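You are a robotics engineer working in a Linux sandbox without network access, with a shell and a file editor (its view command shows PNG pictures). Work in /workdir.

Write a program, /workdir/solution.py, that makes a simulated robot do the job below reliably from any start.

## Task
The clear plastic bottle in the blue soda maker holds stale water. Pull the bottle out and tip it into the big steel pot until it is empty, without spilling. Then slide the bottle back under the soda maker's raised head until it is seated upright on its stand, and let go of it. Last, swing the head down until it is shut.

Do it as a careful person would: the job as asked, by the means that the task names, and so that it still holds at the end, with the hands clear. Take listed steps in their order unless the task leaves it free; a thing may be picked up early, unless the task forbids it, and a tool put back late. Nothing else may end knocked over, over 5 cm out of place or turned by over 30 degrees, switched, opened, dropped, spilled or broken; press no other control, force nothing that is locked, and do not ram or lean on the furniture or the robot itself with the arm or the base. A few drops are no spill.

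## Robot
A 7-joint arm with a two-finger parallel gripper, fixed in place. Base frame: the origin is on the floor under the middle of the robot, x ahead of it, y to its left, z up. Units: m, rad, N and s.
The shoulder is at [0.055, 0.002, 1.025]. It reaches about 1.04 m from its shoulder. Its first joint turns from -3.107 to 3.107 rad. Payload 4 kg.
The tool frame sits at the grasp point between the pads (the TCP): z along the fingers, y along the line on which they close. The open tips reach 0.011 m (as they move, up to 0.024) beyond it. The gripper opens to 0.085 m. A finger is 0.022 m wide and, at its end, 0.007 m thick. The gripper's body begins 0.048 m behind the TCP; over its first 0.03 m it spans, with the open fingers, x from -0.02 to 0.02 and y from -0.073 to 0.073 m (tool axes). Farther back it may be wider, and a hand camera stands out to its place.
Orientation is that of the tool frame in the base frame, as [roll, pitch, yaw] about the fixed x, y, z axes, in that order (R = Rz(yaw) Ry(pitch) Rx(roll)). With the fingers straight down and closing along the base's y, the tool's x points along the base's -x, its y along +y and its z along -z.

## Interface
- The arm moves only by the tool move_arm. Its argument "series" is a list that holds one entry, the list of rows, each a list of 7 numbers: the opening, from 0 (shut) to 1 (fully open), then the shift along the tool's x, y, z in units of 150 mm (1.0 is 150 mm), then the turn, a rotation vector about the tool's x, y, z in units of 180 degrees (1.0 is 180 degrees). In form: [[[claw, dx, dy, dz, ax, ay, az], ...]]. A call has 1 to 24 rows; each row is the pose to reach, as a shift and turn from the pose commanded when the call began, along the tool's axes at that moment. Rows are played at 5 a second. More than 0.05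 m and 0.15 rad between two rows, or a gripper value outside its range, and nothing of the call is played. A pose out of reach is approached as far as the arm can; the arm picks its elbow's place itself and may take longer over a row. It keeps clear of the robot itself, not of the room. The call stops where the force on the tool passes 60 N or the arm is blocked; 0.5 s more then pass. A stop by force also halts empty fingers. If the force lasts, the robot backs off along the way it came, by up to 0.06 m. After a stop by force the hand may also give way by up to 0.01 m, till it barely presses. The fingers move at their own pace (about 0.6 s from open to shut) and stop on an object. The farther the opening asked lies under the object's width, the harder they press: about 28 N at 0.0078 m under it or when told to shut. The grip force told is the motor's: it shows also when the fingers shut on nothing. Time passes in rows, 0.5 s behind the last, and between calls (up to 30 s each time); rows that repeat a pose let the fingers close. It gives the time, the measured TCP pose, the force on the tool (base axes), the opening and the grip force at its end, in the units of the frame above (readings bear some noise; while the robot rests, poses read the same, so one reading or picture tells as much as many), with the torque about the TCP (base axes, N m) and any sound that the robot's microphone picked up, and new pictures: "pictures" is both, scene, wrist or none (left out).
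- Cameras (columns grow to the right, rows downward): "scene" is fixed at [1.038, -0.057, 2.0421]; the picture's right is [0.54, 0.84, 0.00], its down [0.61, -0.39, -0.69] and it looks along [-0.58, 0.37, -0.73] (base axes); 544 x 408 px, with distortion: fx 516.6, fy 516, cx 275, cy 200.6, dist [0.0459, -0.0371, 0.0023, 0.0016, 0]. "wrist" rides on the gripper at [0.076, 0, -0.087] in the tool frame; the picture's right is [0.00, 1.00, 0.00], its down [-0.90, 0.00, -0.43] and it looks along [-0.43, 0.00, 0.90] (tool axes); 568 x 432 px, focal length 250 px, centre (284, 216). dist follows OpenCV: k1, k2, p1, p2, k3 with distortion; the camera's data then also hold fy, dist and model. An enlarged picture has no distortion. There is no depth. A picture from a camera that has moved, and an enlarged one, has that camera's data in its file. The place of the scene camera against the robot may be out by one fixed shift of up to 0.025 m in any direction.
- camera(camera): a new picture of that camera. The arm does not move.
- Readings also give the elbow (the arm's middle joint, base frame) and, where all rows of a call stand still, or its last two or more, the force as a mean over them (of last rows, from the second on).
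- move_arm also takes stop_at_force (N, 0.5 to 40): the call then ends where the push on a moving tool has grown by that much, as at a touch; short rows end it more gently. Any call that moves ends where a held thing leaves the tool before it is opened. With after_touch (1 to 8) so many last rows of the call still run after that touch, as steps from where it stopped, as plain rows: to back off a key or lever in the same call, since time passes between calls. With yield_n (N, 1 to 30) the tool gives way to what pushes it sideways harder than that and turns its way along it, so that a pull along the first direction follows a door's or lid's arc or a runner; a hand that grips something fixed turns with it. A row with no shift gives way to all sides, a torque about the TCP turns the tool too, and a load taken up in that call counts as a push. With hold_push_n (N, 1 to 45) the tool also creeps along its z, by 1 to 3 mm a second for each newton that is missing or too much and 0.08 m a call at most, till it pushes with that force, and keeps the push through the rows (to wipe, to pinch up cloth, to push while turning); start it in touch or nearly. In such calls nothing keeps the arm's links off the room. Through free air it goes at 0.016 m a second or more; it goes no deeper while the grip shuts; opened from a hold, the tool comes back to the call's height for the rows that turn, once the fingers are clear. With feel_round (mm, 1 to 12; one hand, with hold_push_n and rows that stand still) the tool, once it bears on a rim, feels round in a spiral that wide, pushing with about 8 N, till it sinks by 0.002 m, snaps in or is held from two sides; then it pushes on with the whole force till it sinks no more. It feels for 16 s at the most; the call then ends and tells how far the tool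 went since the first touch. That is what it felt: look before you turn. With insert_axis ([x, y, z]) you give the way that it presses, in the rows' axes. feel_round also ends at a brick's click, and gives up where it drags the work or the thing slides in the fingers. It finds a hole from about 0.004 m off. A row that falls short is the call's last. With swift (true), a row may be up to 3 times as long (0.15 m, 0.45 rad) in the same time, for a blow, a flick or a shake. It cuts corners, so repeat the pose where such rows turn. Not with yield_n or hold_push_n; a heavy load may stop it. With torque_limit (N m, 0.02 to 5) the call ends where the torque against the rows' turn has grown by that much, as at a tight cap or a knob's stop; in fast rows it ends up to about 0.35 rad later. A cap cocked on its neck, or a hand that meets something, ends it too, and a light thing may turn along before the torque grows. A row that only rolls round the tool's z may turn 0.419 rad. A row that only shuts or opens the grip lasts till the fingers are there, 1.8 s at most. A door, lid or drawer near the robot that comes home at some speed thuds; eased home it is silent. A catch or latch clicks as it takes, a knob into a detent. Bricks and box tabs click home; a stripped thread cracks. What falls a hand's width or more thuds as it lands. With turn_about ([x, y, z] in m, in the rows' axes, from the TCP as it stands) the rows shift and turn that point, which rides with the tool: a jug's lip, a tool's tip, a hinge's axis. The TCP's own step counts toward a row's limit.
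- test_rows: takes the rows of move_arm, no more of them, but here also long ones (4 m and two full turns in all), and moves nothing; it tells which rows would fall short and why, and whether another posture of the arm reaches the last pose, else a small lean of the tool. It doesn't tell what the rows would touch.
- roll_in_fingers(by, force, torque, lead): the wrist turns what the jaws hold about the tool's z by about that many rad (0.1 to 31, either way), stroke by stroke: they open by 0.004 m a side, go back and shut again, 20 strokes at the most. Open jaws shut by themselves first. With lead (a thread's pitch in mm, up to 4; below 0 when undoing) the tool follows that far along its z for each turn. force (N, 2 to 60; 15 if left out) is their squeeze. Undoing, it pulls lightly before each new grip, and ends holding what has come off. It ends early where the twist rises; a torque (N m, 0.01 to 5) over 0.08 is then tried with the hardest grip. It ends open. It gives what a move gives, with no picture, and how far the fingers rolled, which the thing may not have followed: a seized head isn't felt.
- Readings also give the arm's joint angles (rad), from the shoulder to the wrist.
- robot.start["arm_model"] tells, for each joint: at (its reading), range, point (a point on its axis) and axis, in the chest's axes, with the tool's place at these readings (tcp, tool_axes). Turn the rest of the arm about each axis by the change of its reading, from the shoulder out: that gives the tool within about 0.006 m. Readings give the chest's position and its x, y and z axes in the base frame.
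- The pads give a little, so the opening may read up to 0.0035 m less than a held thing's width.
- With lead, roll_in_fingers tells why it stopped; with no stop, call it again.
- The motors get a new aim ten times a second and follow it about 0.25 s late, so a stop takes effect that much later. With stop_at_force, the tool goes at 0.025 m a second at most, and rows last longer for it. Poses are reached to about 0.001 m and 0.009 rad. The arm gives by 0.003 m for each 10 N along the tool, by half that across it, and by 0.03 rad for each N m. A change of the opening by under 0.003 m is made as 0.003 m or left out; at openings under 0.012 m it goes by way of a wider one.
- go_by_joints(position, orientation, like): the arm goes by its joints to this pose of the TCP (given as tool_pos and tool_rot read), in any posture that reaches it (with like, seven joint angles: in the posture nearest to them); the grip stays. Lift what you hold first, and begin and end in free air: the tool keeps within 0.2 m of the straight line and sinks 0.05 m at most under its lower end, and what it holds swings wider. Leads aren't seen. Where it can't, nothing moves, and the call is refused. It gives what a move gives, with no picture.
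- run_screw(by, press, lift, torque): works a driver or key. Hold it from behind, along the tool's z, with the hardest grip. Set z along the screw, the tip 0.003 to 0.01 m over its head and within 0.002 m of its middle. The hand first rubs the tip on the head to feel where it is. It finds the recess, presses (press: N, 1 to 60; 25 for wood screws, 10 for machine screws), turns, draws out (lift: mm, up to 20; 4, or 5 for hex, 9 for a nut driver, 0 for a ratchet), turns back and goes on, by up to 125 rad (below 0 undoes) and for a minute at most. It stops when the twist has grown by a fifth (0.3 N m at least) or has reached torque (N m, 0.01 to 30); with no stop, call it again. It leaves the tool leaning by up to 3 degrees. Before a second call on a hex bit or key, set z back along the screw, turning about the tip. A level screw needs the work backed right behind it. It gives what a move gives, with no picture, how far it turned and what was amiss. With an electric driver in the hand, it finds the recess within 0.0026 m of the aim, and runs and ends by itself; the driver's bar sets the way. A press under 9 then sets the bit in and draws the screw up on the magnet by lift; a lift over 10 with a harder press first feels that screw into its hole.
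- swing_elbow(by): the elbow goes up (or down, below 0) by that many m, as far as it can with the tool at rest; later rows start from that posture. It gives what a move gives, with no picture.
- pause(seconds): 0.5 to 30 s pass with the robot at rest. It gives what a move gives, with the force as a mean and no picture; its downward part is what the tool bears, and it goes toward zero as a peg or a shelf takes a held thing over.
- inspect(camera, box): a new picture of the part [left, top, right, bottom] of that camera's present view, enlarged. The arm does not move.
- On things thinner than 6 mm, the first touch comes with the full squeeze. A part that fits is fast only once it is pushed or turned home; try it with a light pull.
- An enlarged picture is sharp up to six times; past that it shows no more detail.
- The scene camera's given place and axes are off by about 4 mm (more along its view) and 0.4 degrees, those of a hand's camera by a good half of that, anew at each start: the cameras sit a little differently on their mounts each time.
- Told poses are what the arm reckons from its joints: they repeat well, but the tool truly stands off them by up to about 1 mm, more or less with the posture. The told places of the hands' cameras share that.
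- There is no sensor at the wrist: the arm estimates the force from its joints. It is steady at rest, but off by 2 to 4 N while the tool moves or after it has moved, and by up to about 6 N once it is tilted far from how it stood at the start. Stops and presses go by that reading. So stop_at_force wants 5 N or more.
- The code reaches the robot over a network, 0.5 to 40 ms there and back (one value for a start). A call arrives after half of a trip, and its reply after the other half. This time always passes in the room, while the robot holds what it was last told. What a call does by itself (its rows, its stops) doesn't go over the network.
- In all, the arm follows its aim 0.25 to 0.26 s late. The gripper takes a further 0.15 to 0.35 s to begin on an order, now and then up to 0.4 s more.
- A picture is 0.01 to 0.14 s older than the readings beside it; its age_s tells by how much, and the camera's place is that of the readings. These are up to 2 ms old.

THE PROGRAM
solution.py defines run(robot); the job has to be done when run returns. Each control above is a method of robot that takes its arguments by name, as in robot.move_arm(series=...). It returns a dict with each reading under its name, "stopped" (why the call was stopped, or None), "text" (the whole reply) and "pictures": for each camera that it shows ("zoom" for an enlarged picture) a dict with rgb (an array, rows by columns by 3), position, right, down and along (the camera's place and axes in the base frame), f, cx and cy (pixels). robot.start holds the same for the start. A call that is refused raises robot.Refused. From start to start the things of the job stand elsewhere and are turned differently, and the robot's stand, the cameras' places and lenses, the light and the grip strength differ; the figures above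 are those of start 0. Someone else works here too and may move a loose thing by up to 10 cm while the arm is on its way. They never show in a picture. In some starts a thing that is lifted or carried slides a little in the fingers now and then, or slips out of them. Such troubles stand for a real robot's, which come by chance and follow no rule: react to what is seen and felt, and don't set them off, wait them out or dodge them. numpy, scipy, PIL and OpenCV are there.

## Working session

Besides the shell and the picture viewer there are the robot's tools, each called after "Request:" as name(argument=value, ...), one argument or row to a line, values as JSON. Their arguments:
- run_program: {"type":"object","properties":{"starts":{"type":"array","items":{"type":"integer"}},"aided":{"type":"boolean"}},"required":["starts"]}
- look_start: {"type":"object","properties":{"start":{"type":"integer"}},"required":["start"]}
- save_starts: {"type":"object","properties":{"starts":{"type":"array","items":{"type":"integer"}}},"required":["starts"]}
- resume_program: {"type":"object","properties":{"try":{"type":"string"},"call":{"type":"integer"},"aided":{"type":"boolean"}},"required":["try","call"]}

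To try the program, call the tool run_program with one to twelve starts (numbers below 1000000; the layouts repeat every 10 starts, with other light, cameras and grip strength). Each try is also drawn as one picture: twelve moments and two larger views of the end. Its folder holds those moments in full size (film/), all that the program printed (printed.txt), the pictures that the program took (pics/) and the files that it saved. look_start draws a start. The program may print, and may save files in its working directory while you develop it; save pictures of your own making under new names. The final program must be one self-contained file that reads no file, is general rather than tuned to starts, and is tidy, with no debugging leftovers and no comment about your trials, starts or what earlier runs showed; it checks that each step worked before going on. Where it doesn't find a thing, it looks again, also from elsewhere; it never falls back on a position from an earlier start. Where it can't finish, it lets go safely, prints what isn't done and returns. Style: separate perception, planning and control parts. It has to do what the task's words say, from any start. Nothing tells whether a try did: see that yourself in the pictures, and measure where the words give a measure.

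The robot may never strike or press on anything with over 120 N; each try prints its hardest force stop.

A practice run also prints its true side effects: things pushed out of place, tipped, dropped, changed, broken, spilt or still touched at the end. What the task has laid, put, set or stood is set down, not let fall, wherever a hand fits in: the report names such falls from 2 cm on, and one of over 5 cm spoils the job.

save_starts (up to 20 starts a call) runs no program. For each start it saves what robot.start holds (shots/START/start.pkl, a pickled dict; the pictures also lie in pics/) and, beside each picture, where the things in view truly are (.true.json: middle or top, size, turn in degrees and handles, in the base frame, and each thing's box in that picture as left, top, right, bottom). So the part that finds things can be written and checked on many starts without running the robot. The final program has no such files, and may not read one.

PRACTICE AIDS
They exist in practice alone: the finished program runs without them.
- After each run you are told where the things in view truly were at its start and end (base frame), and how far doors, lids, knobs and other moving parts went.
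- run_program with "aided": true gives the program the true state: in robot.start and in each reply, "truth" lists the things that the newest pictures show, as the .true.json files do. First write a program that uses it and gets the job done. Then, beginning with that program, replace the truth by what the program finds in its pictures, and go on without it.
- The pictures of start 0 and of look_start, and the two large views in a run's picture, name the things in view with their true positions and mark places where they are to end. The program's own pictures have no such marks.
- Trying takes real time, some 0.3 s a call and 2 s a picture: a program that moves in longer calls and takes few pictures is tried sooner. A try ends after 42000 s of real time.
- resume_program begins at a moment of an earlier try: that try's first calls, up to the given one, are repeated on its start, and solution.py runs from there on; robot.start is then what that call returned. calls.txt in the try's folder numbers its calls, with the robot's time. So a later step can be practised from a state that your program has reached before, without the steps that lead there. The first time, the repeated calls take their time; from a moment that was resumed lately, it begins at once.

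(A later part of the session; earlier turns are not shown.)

View /workdir/runs/011_start211/film.png

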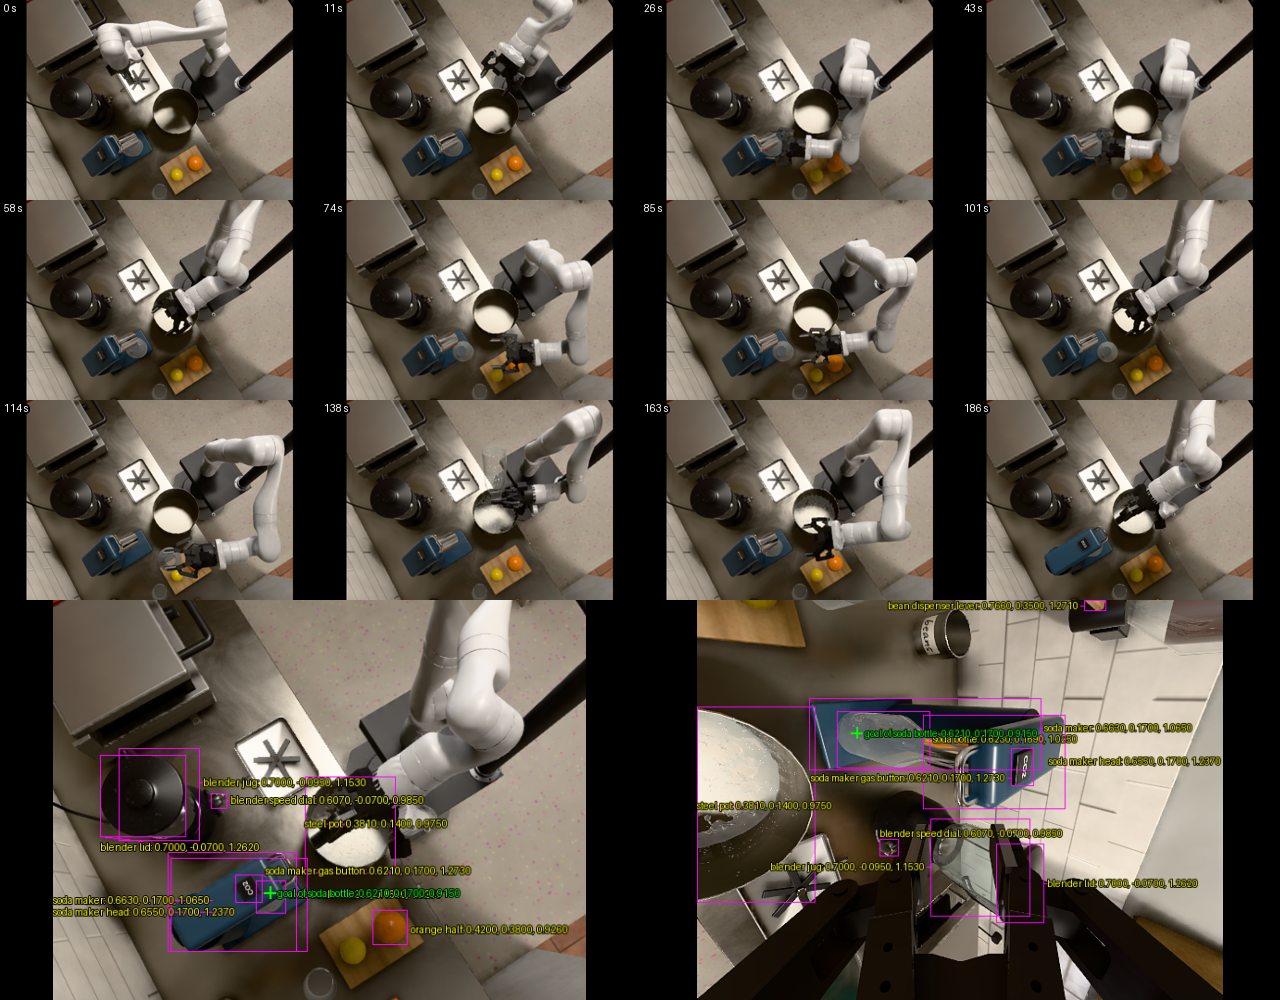

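View /workdir/runs/011_start100/film.png

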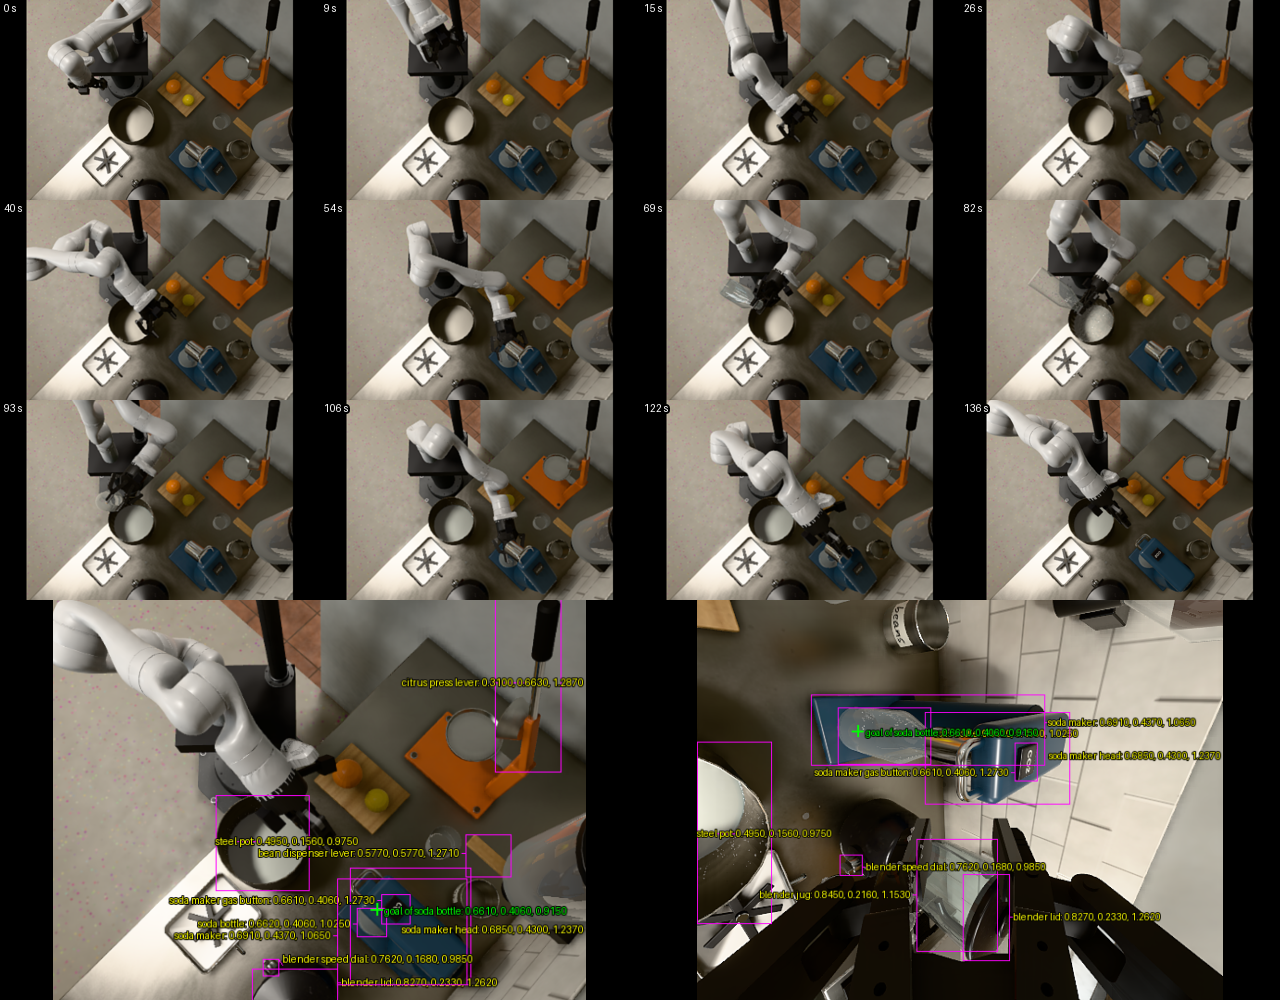

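```bash
cd /workdir; md5sum solution.py dev/final_v1.py; wc -l solution.py; cat src/40_job.py
```

```text
ae35d122da8d251272995fdcfda6dae1  solution.py
ae35d122da8d251272995fdcfda6dae1  dev/final_v1.py
989 solution.py
class Job:
    """The steps of the job, each checked before the next one begins."""
    TRIES, TRIPS = 3, 10
    WELL_SEATED, SEATED, SHUT = 0.004, 0.008, 2 * DEG
    MOVED, MOVED_AT_MOST = 0.018, 0.13

    def __init__(self, robot):
        self.hand, self.eyes, self.arm = Hand(robot), Eyes(robot), ArmModel(robot.start)
        self.maker = self.foot = self.pot = None
        self.scene_error = None   # how far off the scene camera sees the pot
        self.water, self.slips = 0.0, 0
        self.emptied = self.seated = self.shut = False

    def do(self):
        self.find_soda_maker()
        self.survey()
        self.empty_and_seat_bottle()
        self.shut_head()

    def undone(self):
        steps = [("emptying the bottle", self.emptied), ("seating it", self.seated), ("shutting the head", self.shut)]
        return [name for name, done in steps if not done]

    def first_in_reach(self, plans, way_of):
        for plan in plans[:30]:
            if self.hand.can_follow(way_of(plan)):
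                return plan
        raise Trouble("no clear way is in reach")

    # ---- Looking

    def look_from(self, *poses):
        views = []
        for pose in poses:
            self.hand.move([pose])
            views.append(self.eyes.wrist(self.hand.width))
        return views

    def find_soda_maker(self):
        facing = self.arm.shoulder + 0.1 * UP
        blue = find_blue_place([self.eyes.scene()], facing[2])
        start = self.hand.pose
        bearing = self.arm.bearing(start.place if blue is None else blue)
        self.hand.move([raised_pose(self.arm, start)])
        for aside in np.array([0, 25, -25, 50, -50]) * DEG:
            pose = survey_pose(self.arm, bearing + aside)
            self.hand.move_by_joints(pose, self.arm.joints(pose))
            self.maker = find_maker(self.eyes.scene(), self.eyes.wrist(self.hand.width), facing)
            if self.maker is not None:
                self.eyes.calibrate()
                return
        raise Trouble("the soda maker is not in sight")

    def survey(self):
        """Places the soda maker, the bottle and the pot, from above and from the front."""
        for aside in np.array([0, -15, 15]) * DEG:
            views = self.look_from(survey_pose(self.arm, self.arm.bearing(self.maker.seat) + aside),
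                                   look_pose(self.maker.seat, self.maker.yaw + aside))
            maker = refine_maker(views, self.maker, 0.045, 0.045, 15 * DEG)
            foot = None if maker is None else find_bottle(views, maker.seat, self.MOVED_AT_MOST, 0.03)
            if foot is None:
                continue
            self.maker = maker
            self.take_heights_from(foot, views)
            self.pot = find_pot(views, self.maker.frame.to_base([-0.2, 0, POT_HEIGHT - PLATE_THICKNESS]), 0.35)
            if self.pot is not None:
                seen = find_pot([self.eyes.scene()], self.pot, 0.07)
                self.scene_error = None if seen is None else seen - self.pot
                return
        raise Trouble("the standing bottle and the pot are not both in sight")

    def take_heights_from(self, foot, views):
        """The bottle's outline tells the height of its ground better than the soda maker's does."""
        rise = foot[2] - self.maker.ground_below(foot)[2]
        levelled = replace(self.maker, seat=self.maker.seat + rise * UP)
        self.foot, self.maker = foot, refine_maker(views, levelled, 0.009, 0, 3 * DEG) or levelled

    def examine_bottle(self, poses):
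        views = self.look_from(*poses)
        foot = find_bottle(views, self.foot, 0.05, 0.006)
        if foot is None:
            raise Trouble("the bottle does not stand where it was")
        self.take_heights_from(foot, views)
        self.water = find_water(views, foot)

    def follow_pot(self):
        """Notes it if the scene camera shows that the pot has been moved."""
        if self.scene_error is None:
            return
        views, expected = [self.eyes.scene()], self.pot + self.scene_error
        if find_pot(views, expected, 0.01) is None:
            seen = find_pot(views, expected, self.MOVED_AT_MOST)
            if seen is not None and np.linalg.norm(seen - expected) > self.MOVED:
                print("The pot has been moved.")
                self.pot = seen - self.scene_error

    def bottle_is_held_well(self):
        """Each new grip is judged a little less strictly than the last."""
        if self.hand.holds(2 * NECK_RADIUS) and find_slip(self.eyes.in_hand()).severity < 1 + 0.25 * self.slips:
            return True
        print("The bottle has slipped in the fingers.")
        self.slips += 1
        return False

    # ---- The bottle

    def empty_and_seat_bottle(self):
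        for trips_left in reversed(range(self.TRIPS)):
            try:
                self.make_trip()
            except Trouble as trouble:
                print(f"Looking again: {trouble}.")
                self.let_go()
                self.hand.move([look_pose(self.maker.seat, self.maker.yaw)])
                self.survey()
                continue
            self.emptied = self.emptied and not self.water
            offset = np.linalg.norm(self.foot - self.maker.seat)
            if self.emptied and offset < (self.WELL_SEATED if trips_left > 2 else self.SEATED):
                self.seated = True
                return
        raise Trouble("the bottle did not end up empty on its seat")

    def make_trip(self):
        """Takes the bottle, empties it if need be and stands it on its seat; after a slip, where it stood."""
        fetch = self.take_bottle()
        if not self.bottle_is_held_well():
            self.set_down(fetch)
        elif self.emptied:
            self.set_down(replace(fetch, foot=self.maker.seat))
        else:
            self.hand.move(fetch.way_out[1:], 0.018)
            try:
                self.empty_bottle()
            finally:
                self.set_down(self.carry_back(fetch))

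    def plan_fetch(self):
        return self.first_in_reach(plan_fetches(self.arm, self.maker, self.pot, self.foot),
                                   lambda fetch: [*fetch.way_in, fetch.grip, *fetch.way_out])

    def take_bottle(self):
        for _ in range(self.TRIES):
            fetch, pot = self.plan_fetch(), self.pot
            self.examine_bottle(fetch.way_in)
            self.follow_pot()
            if max(np.linalg.norm(self.foot - fetch.foot), np.linalg.norm(self.pot - pot)) < 0.01:
                break
        else:
            raise Trouble("the things do not stay in place")
        fetch = replace(fetch, foot=self.foot)
        self.hand.move([fetch.ready, fetch.grip], 0.015)
        self.hand.open_to(0)
        if not self.hand.holds(2 * NECK_RADIUS):
            raise Trouble("the fingers missed the bottle's neck")
        self.hand.move(fetch.way_out[:1], 0.005)
        return fetch

    def empty_bottle(self):
        """Pours once the pot is seen under the mouth; leaves the bottle full if the grip has gone bad."""
        self.follow_pot()
        for _ in range(self.TRIES):
            pour = self.first_in_reach(plan_pours(self.arm, self.maker, self.pot, self.hand.pose),
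                                       lambda plan: plan.sweep(0, TILT_LAST) + plan.sweep(TILT_LAST, 0))
            self.hand.move([pour.at(0)], 0.02, 0.07)
            if not self.bottle_is_held_well():
                return
            try:
                self.tip(pour)
            finally:
                self.right_bottle(pour)
            if self.emptied:
                return

    def tip(self, pour):
        dry = dry_tilt(self.water or BODY_HEIGHT / 2)
        views = []
        for first, last in (0, dry - 20 * DEG), (dry - 20 * DEG, dry):
            self.hand.move(pour.sweep(first, last), 0.02, 0.06)
            views.append(self.eyes.wrist(self.hand.width))
        pot = find_pot(views, self.pot, self.MOVED_AT_MOST)
        if pot is None:
            raise Trouble("the pot is not under the bottle")
        if np.linalg.norm(pot - self.pot) > self.MOVED:
            print("The pot is not where it was.")
            self.pot = pot
            return
        self.hand.move(pour.sweep(dry, TILT_DRAINED), 0.02, 0.015)
        self.hand.move(pour.sweep(TILT_DRAINED, TILT_LAST), 0.02, 0.05)
        self.hand.wait(2)
        self.emptied = self.hand.holds(2 * NECK_RADIUS)

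    def right_bottle(self, pour):
        """Turns the bottle upright over the pot; a cramped arm lifts it first."""
        if self.hand.try_move(pour.sweep(tilt_of(self.hand.pose), 0), 0.02):
            self.hand.move([Pose(pour.at(0).place, self.hand.pose.axes), pour.at(0)], 0.02)

    def carry_back(self, came_by):
        fetch = self.first_in_reach(plan_returns(self.arm, self.maker, self.pot, self.hand.pose, came_by),
                                    lambda plan: [*plan.way_out[::-1], plan.grip, *plan.way_in[::-1]])
        self.hand.move(fetch.way_out[:0:-1], 0.02, 0.07)
        return fetch

    def set_down(self, fetch):
        """Slides the bottle over its place, lowers it till it stands, lets go and looks at it."""
        if not self.hand.holds(2 * NECK_RADIUS):
            raise Trouble("the bottle has left the fingers")
        slip = find_slip(self.eyes.in_hand())
        landing = fetch.landing(slip)
        height = np.clip(self.hand.pose.place[2] - landing.place[2], HOVER, HOVER + max(slip.down, 0))
        self.hand.move([landing.shifted(height * UP)], 0.015)
        for _ in range(self.TRIES):
            self.hand.try_move([landing.shifted(-0.007 * UP)], 0.0015, stop_at_force=6)
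            height = self.hand.pose.place[2] - landing.place[2]
            if height < 0.004 or height < 0.006 + find_slip(self.eyes.in_hand()).down:
                break
        if abs(slip.pivot) > 8 * DEG:
            self.hand.try_move([fetch.grip.backed(slip.ahead).shifted(height * UP)], 0.004, stop_at_force=15)
        self.hand.open_to(Hand.FULL_OPENING)
        self.foot = fetch.foot
        self.examine_bottle(fetch.way_in[::-1])

    # ---- The head

    def head_angle(self):
        angle = find_head_angle([self.eyes.wrist(self.hand.width)], self.maker)
        if angle is None:
            angle = find_head_angle(self.look_from(self.hand.pose.backed(0.04)), self.maker)
        if angle is None:
            raise Trouble("the head is not in sight")
        return angle

    def shut_head(self):
        front = look_pose(self.maker.seat, self.maker.yaw)
        self.hand.move([front, front.shifted(-0.04 * heading(self.maker.yaw))])
        swing = self.first_in_reach(plan_swings(self.arm, self.maker, self.pot, self.hand.pose),
                                    lambda plan: [plan.ready(HEAD_RAISED), *plan.arc(HEAD_RAISED, 0), plan.ready(0)])
        self.hand.move([swing.ready(HEAD_RAISED)])
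        angle = self.head_angle()
        for _ in range(self.TRIES):
            self.swing_down(swing, angle)
            angle = self.head_angle()
            if angle < self.SHUT:
                self.shut = True
                break
        foot = find_bottle(self.look_from(self.hand.pose.backed(0.03)), self.foot, 0.03, 0)
        self.seated = foot is not None and np.linalg.norm(foot - self.maker.seat) < 1.5 * self.SEATED

    def swing_down(self, swing, angle):
        opening, nearly = HANDLE_THICKNESS + 0.022, min(angle, 6 * DEG)
        self.hand.open_to(opening)
        self.hand.move([swing.ready(angle), swing.at(angle)], 0.012)
        self.hand.open_to(0)
        if self.hand.holds(HANDLE_THICKNESS) and not self.hand.try_move(swing.arc(angle, nearly), 0.01):
            self.hand.try_move(swing.arc(nearly, -4 * DEG), 0.002, stop_at_force=9)
        self.hand.open_to(opening)
        self.hand.move([self.hand.pose.backed(0.07)], 0.02)

    def let_go(self):
        """Frees the hand wherever it is: a held bottle is first lowered till something bears it."""
        if self.hand.holds(2 * NECK_RADIUS):
            here = self.hand.pose
            ground = self.maker.ground_below(here.place)
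            upright = hand_pose(here.place, np.arctan2(here.axes[1, 2], here.axes[0, 2]))
            self.hand.try_move([upright, Pose(ground + (GRIP_HEIGHT - 0.005) * UP, upright.axes)], 0.004,
                               stop_at_force=8)
        self.hand.open_to(Hand.FULL_OPENING)
        self.hand.try_move([self.hand.pose.backed(0.07)], 0.02)


def run(robot):
    job = Job(robot)
    try:
        job.do()
    except (Trouble, robot.Refused) as trouble:
        print(f"Giving up: {trouble}.")
        with contextlib.suppress(robot.Refused):
            job.let_go()
    print(f"Not done: {', '.join(job.undone())}." if job.undone() else "Done.")
```

```bash
cd /workdir; cat src/00_head.py src/10_see.py
```

```text
"""Empty the soda maker's bottle into the steel pot, seat it again and shut the head.

The bottle's body is as wide as the gripper opens, so it is held by its neck with a
level hand and tipped by rolling the wrist: its weight then bears on the pads' faces
and not on their friction.
"""
import contextlib
import itertools
from dataclasses import dataclass, replace

import cv2
import numpy as np
from scipy.spatial.transform import Rotation

# ======================================================================================
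# Shapes of the things, and geometry helpers
# ======================================================================================

DEG = np.pi / 180
UP = np.array([0.0, 0.0, 1.0])

# The soda maker's frame: origin in the middle of the bottle's stand, x toward the column.
PLATE_X, PLATE_HALF_WIDTH, PLATE_THICKNESS = (-0.069, 0.152), 0.059, 0.015
COLUMN_X, COLUMN_RADIUS, COLUMN_HEIGHT = 0.1035, 0.048, 0.315
HINGE = np.array([0.13, 0.0, 0.33])
HEAD_RAISED = 50 * DEG
# The head's parts, from the hinge, when it is shut.
HEAD_MIDDLE = np.array([-0.084, 0.0, 0.005])
HEAD_HALF_SIZE, HEAD_ROUNDING = np.array([0.0955, 0.038, 0.018]), 0.0075
SLEEVE_TOP, SLEEVE_RADIUS, SLEEVE_LENGTH = np.array([-0.13, 0.0, -0.015]), 0.023, 0.093
HANDLE, HANDLE_THICKNESS = np.array([-0.2076, 0.0, 0.005]), 0.012

BOTTLE_HEIGHT, BODY_HEIGHT, NECK_LENGTH = 0.22, 0.14, 0.025
BODY_RADIUS, NECK_RADIUS = 0.042, 0.02
GRIP_HEIGHT = BOTTLE_HEIGHT - 0.012
POT_RADIUS, POT_HEIGHT = 0.1, 0.15


def turn(axis, angle):
    return Rotation.from_euler(axis, angle).as_matrix()


def unit(vectors):
    return vectors / np.maximum(np.linalg.norm(vectors, axis=-1, keepdims=True), 1e-9)


def heading(angle):
    """The level unit vector(s) at this angle from the x axis."""
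    return np.stack([np.cos(angle), np.sin(angle), np.zeros_like(angle)], axis=-1)


def ring(count):
    return heading(np.arange(count) * 2 * np.pi / count)


def grid(*axes):
    return np.stack(np.meshgrid(*axes, indexing="ij"), axis=-1).reshape(-1, len(axes))


@dataclass(frozen=True)
class Pose:
    place: np.ndarray
    axes: np.ndarray

    def to_base(self, points):
        return np.asarray(points) @ self.axes.T + self.place

    def to_local(self, points):
        return (np.asarray(points) - self.place) @ self.axes

    def shifted(self, shift):
        return Pose(self.place + shift, self.axes)

    def backed(self, distance):
        return self.shifted(-distance * self.axes[:, 2])

    def turn_to(self, other):
        return Rotation.from_matrix(self.axes.T @ other.axes).as_rotvec()

    def toward(self, other, part):
        swing = Rotation.from_rotvec(part * self.turn_to(other)).as_matrix()
        return Pose(self.place + part * (other.place - self.place), self.axes @ swing)


def tool_pose_of(reading):
    return Pose(np.array(reading["tool_pos"]), turn("xyz", reading["tool_rot"]))


@dataclass(frozen=True)
class SodaMaker:
    seat: np.ndarray
    yaw: float
    head_angle: float = HEAD_RAISED

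    @property
    def frame(self):
        return Pose(self.seat, turn("z", self.yaw))

    @property
    def head_frame(self):
        return Pose(self.frame.to_base(HINGE), self.frame.axes @ turn("y", self.head_angle))

    def ground_below(self, point):
        """The point of the plate, or else of the counter, that lies under this one."""
        x, y, _ = self.frame.to_local(point)
        on_plate = PLATE_X[0] < x < PLATE_X[1] and abs(y) < PLATE_HALF_WIDTH
        return self.frame.to_base([x, y, 0 if on_plate else -PLATE_THICKNESS])


@dataclass(frozen=True)
class Slip:
    """The held bottle's mouth has gone down and toward the fingertips; its foot has swung toward them."""
    down: float = 0.0
    ahead: float = 0.0
    pivot: float = 0.0

    @property
    def severity(self):
        """Up to 1, the grip is as good as a fresh one."""
        return max(self.down / 0.005, abs(self.ahead) / 0.008, abs(self.pivot) / (8 * DEG))


class Trouble(Exception):
    """A step could not be done."""


# ======================================================================================
# Perception: the outlines of the known shapes are laid over the edges in the pictures
# ======================================================================================

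@dataclass(frozen=True)
class Cue:
    """What marks an outline: a rise toward its inside (symmetry 1), or any edge (symmetry 2)."""
    image: str
    faint: float
    symmetry: int


BLUE_INSIDE = Cue("blueness", 7.0, 1)
LIGHT_INSIDE = Cue("lightness", 0.025, 1)
ANY_EDGE = Cue("lightness", 0.02, 2)


class View:
    """A picture and its camera; `visible` masks out what the hand hides."""

    def __init__(self, picture, camera):
        rgb = cv2.GaussianBlur(picture["rgb"].astype(np.float32), (0, 0), 0.8)
        colours = rgb[::4, ::4].reshape(-1, 3) + 1
        lit = colours[colours[:, 1] >= np.percentile(colours[:, 1], 70)]
        red, green, blue = cv2.split(rgb / np.median(lit / lit[:, 1:2], axis=0))
        self.lightness = np.log((red + green + blue) / 3 + 25)
        self.blueness = blue - red
        self.is_blue = (blue > 1.4 * red + 8) & (blue > 1.1 * green)
        self.visible = np.ones(red.shape, bool)
        self.camera, self.focal = camera, picture["f"]
        self.centre = np.array([picture["cx"], picture["cy"]]) - 0.5
        self._edges = {}

    def project(self, points):
        local = self.camera.to_local(points)
        return self.centre + self.focal * local[..., :2] / np.maximum(local[..., 2:], 1e-2)

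    def rays(self, pixels):
        return unit(np.insert((pixels - self.centre) / self.focal, 2, 1, axis=-1) @ self.camera.axes.T)

    def mask_hand(self, tool, width):
        eye = tool.to_local(self.camera.place)
        rays = self.rays(np.dstack(np.indices(self.visible.shape)[::-1])) @ tool.axes
        crossing = eye + rays * eye[0] / np.maximum(-rays[..., :1], 1e-6)
        aside, ahead = np.abs(crossing[..., 1]) - width / 2, crossing[..., 2]
        self.visible = ahead > np.select([aside < -0.006, aside < 0.018], [-0.03, 0.03], -0.005)

    def edges(self, cue, blur):
        """At each pixel the direction of the cue's edge, fading where it is faint, and the visibility."""
        if (cue, blur) not in self._edges:
            down, right = np.gradient(getattr(self, cue.image))
            field = ((right + 1j * down) / np.sqrt(right**2 + down**2 + cue.faint**2)) ** cue.symmetry
            layers = np.dstack([field.real, field.imag, np.ones_like(right)]) * self.visible[..., None]
            self._edges[cue, blur] = cv2.GaussianBlur(layers, (0, 0), blur)
        return self._edges[cue, blur]


def camera_of(picture):
    return Pose(np.array(picture["position"]), np.column_stack([picture[name] for name in ("right", "down", "along")]))


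def lathe(*profile):
    """Corners of an upright round solid, from (height, radius) pairs."""
    return np.vstack([height * UP + radius * ring(32) for height, radius in profile])


PLATE = grid(PLATE_X, (-PLATE_HALF_WIDTH, PLATE_HALF_WIDTH), (-PLATE_THICKNESS, 0))
COLUMN = lathe((0, COLUMN_RADIUS), (COLUMN_HEIGHT, COLUMN_RADIUS)) + [COLUMN_X, 0, 0]
HEAD = np.vstack([corner * (HEAD_HALF_SIZE - HEAD_ROUNDING) + HEAD_ROUNDING * unit(grid(*[(-1, 0, 1)] * 3))
                  for corner in grid(*[(-1, 1)] * 3)]) + HEAD_MIDDLE
SLEEVE = lathe((0, SLEEVE_RADIUS), (-SLEEVE_LENGTH, SLEEVE_RADIUS)) + SLEEVE_TOP
BODY = lathe((0, BODY_RADIUS), (BODY_HEIGHT, BODY_RADIUS), (BOTTLE_HEIGHT - NECK_LENGTH, NECK_RADIUS))
NECK = lathe((BOTTLE_HEIGHT - NECK_LENGTH, NECK_RADIUS), (BOTTLE_HEIGHT, NECK_RADIUS))
FINGER_EDGES = [grid([0.0098], (0.0446 * side, 0.0498 * side), (-0.0257, 0.009)) for side in (-1, 1)]


def spread_round(corners, pixels, count=120):
    """Points spread evenly round a closed polygon in the picture, and their tangents."""
    lengths = np.minimum(np.linalg.norm(np.roll(pixels, -1, axis=0) - pixels, axis=1), 600)
    marks = np.interp((np.arange(count) + 0.5) / count * lengths.sum(),
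                      np.cumsum([0, *lengths]), np.arange(len(corners) + 1))
    index = marks.astype(int) % len(corners)
    sides = (np.roll(corners, -1, axis=0) - corners)[index]
    return np.stack([corners[index] + (marks - index)[:, None] * sides, unit(sides)])


def solid_outline(view, solids, screens=()):
    """Points and tangents on the joint outline of convex solids, where no screen is in front."""
    hulls = [solid[cv2.convexHull(view.project(solid).astype(np.float32), returnPoints=False)[:, 0]]
             for solid in (*solids, *screens)]
    polygons = [view.project(hull) for hull in hulls]
    pieces = []
    for hull, polygon in zip(hulls[:len(solids)], polygons):
        piece = spread_round(hull, polygon)
        for other in polygons:
            if other is not polygon:
                sides = unit(np.roll(other, -1, axis=0) - other)
                offsets = view.project(piece[0])[:, None] - other
                depth = (sides[:, 0] * offsets[..., 1] - sides[:, 1] * offsets[..., 0]).min(axis=1)
                piece = piece[:, depth < -1]
        pieces.append(piece)
    return np.concatenate(pieces, axis=1)


def rim_outline(frame, radius):
    spokes = ring(120) @ frame.axes.T
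    return np.stack([frame.place + radius * spokes, np.cross(frame.axes[:, 2], spokes)])


def support(view, cue, outline, shifts, step):
    """For each shift of the outline, how much of it lies on edges, and how much is in sight."""
    points, tangents = outline
    along = unit(view.project(points + 1e-4 * tangents) - view.project(points))
    inward = (1j * (along[:, 0] + 1j * along[:, 1])) ** cue.symmetry
    pixel_step = step * view.focal / np.linalg.norm(points - view.camera.place, axis=1).mean()
    edges = view.edges(cue, 2.0 ** np.round(np.log2(max(0.5, 0.35 * pixel_step))))
    found = cv2.remap(edges, view.project(points + shifts[:, None]).astype(np.float32), None, cv2.INTER_LINEAR)
    return np.stack([found[..., 0] @ inward.real + found[..., 1] @ inward.imag, found[..., 2].sum(axis=1)])


@dataclass(frozen=True)
class Fit:
    place: np.ndarray
    angle: float
    score: float


def fit_outline(trace, cue, views, place, reach, step, angle=0.0, angle_reach=0.0, angle_step=1.0):
    """The place and angle within reach at which `trace(view, place, angle)` fits best, coarse to fine."""
    def steps(span, size):
        return np.linspace(-span, span, 2 * int(np.ceil(span / size - 1e-6)) + 1)

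    while True:
        shifts, angles = grid(*[steps(span, step) for span in reach]), angle + steps(angle_reach, angle_step)
        sums = np.zeros((2, len(angles), len(shifts)))
        for (index, trial), view in itertools.product(enumerate(angles), views):
            outline = trace(view, place, trial)
            if outline.size:
                sums[:, index] += support(view, cue, outline, shifts, step)
        scores = sums[0] / (sums[1] + 12)
        best = np.unravel_index(scores.argmax(), scores.shape)
        angle, place = float(angles[best[0]]), place + shifts[best[1]]
        if step < 0.0006:
            return Fit(place, angle, float(scores[best]))
        reach, angle_reach = np.minimum(reach, 1.5 * step), min(angle_reach, angle_step)
        step, angle_step = step / 2, angle_step / 2


def find_camera_shift(tool_views):
    """How far the wrist camera sits off its told place, from the light edges of the open fingers."""
    fit = fit_outline(lambda view, place, _: solid_outline(view, [edge + place for edge in FINGER_EDGES]),
                      LIGHT_INSIDE, tool_views, np.zeros(3), (0.008, 0.007, 0.011), 0.001)
    return -fit.place if fit.score > 0.55 else np.zeros(3)


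def ray_to_blue(view):
    """The ray through the middle of the largest blue patch, or None."""
    patches = cv2.morphologyEx(view.is_blue.astype(np.uint8), cv2.MORPH_OPEN, np.ones((3, 3)))
    count, _, sizes, middles = cv2.connectedComponentsWithStats(cv2.dilate(patches, np.ones((7, 7))))
    areas = sizes[1:, cv2.CC_STAT_AREA]
    return view.rays(middles[1 + areas.argmax()]) if count > 1 and areas.max() > 300 else None


def find_blue_place(views, height):
    """Where the lines of sight to the blue patches meet, or else pass this height; None without any."""
    leaning = 0.01 * np.outer(UP, UP) + 1e-6 * np.eye(3)
    weights, weighted = [leaning], [leaning @ (height * UP)]
    for view in views:
        ray = ray_to_blue(view)
        if ray is not None:
            weights.append(np.eye(3) - np.outer(ray, ray))
            weighted.append(weights[-1] @ view.camera.place)
    return np.linalg.solve(sum(weights), sum(weighted)) if len(weights) > 1 else None


def refine_maker(views, guess, reach, height_reach, yaw_reach):
    """The soda maker, within reach of the guess, from its column and its plate; or None."""
    def trace(view, seat, yaw):
        frame = SodaMaker(seat, yaw).frame
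        return solid_outline(view, [frame.to_base(PLATE), frame.to_base(COLUMN)], [BODY + seat])

    step = min(reach / 3, 0.015)
    fit = fit_outline(trace, BLUE_INSIDE, views, guess.seat, (reach, reach, height_reach), step,
                      guess.yaw, yaw_reach, 15 * step)
    return SodaMaker(fit.place, fit.angle) if fit.score > 0.27 else None


def find_maker(scene, wrist, facing):
    """The soda maker to about two centimetres, given a point that it roughly faces; or None."""
    middle = find_blue_place([scene, wrist], facing[2])
    if middle is None:
        return None
    yaw = np.arctan2(middle[1] - facing[1], middle[0] - facing[0])
    guess = SodaMaker(middle - 0.7 * COLUMN_X * heading(yaw) - 0.6 * COLUMN_HEIGHT * UP, yaw)
    rough = refine_maker([scene, wrist], guess, 0.11, 0.11, 50 * DEG)
    return rough and refine_maker([wrist], rough, 0.03, 0.08, 10 * DEG)


def find_pot(views, near, reach):
    """The middle of the pot's rim, level with `near` and within reach of it, or None."""
    fit = fit_outline(lambda view, place, _: rim_outline(Pose(place, np.eye(3)), POT_RADIUS - 0.001),
                      ANY_EDGE, views, near, (reach, reach, 0), 0.004)
    return fit.place if fit.score > 0.57 else None


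def find_bottle(views, near, reach, height_reach):
    """The foot of the standing bottle, within reach of `near`, or None."""
    fit = fit_outline(lambda view, foot, _: solid_outline(view, [BODY + foot, NECK + foot]),
                      LIGHT_INSIDE, views, near, (reach, reach, height_reach), max(0.004, reach / 20))
    return fit.place if fit.score > 0.52 else None


def find_water(views, foot):
    """How high the water stands in the bottle, from the far edge of its surface; 0 if there is none."""
    def trace(view, place, _):
        points, tangents = rim_outline(Pose(place, np.eye(3)), BODY_RADIUS - 0.0015)
        away = unit((place - view.camera.place) * [1, 1, 0])
        return np.stack([points, -tangents])[:, (points - place) @ away > 0.3 * BODY_RADIUS]

    fit = fit_outline(trace, LIGHT_INSIDE, views, foot + BODY_HEIGHT / 2 * UP, (0, 0, BODY_HEIGHT / 2 - 0.008), 0.001)
    return fit.place[2] - foot[2] if fit.score > 0.38 else 0.0


def find_slip(tool_view):
    """How the held bottle has moved in the fingers, from the ring of its mouth."""
    def trace(view, place, pivot):
        return rim_outline(Pose(place, turn("y", np.pi / 2 + pivot)), NECK_RADIUS - 0.0005)

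    mouth = np.array([BOTTLE_HEIGHT - GRIP_HEIGHT - 0.001, 0, 0.001])
    kept = fit_outline(trace, ANY_EDGE, [tool_view], mouth, (0.002, 0.001, 0.003), 0.001, -DEG, 3 * DEG, 1.5 * DEG)
    moved = fit_outline(trace, ANY_EDGE, [tool_view], np.zeros(3), (0.016, 0, 0.016), 0.001, 0.0, 24 * DEG, 2 * DEG)
    if moved.score < max(kept.score + 0.06, 0.4):
        return Slip()
    return Slip(mouth[0] - moved.place[0], moved.place[2] - mouth[2], moved.angle)


def find_head_angle(views, maker):
    """How far the head is raised, or None."""
    def trace(view, seat, angle):
        frame = SodaMaker(seat, maker.yaw, angle).head_frame
        return solid_outline(view, [frame.to_base(HEAD), frame.to_base(SLEEVE)])

    fit = fit_outline(trace, ANY_EDGE, views, maker.seat, (0.002, 0.002, 0), 0.001, 28 * DEG, 28 * DEG, DEG / 2)
    return fit.angle if fit.score > 0.3 else None


class Eyes:
    """Takes the pictures."""

    def __init__(self, robot):
        self.robot = robot
        tool, camera = tool_pose_of(robot.start), camera_of(robot.start["pictures"]["wrist"])
        self.mount = Pose(tool.to_local(camera.place), tool.axes.T @ camera.axes)
        self.shift = np.zeros(3)

    def _picture(self, camera):
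        return self.robot.camera(camera=camera)["pictures"][camera]

    def calibrate(self):
        pictures = [self.robot.start["pictures"]["wrist"], self._picture("wrist")]
        self.shift = find_camera_shift([View(picture, self.mount) for picture in pictures])

    def scene(self):
        picture = self._picture("scene")
        return View(picture, camera_of(picture))

    def wrist(self, opening):
        picture = self._picture("wrist")
        camera = camera_of(picture)
        tool_axes = camera.axes @ self.mount.axes.T
        view = View(picture, camera.shifted(tool_axes @ self.shift))
        view.mask_hand(Pose(camera.place - tool_axes @ self.mount.place, tool_axes), opening)
        return view

    def in_hand(self):
        """The wrist camera's view, with its camera placed in the tool frame."""
        return View(self._picture("wrist"), self.mount.shifted(self.shift))
```

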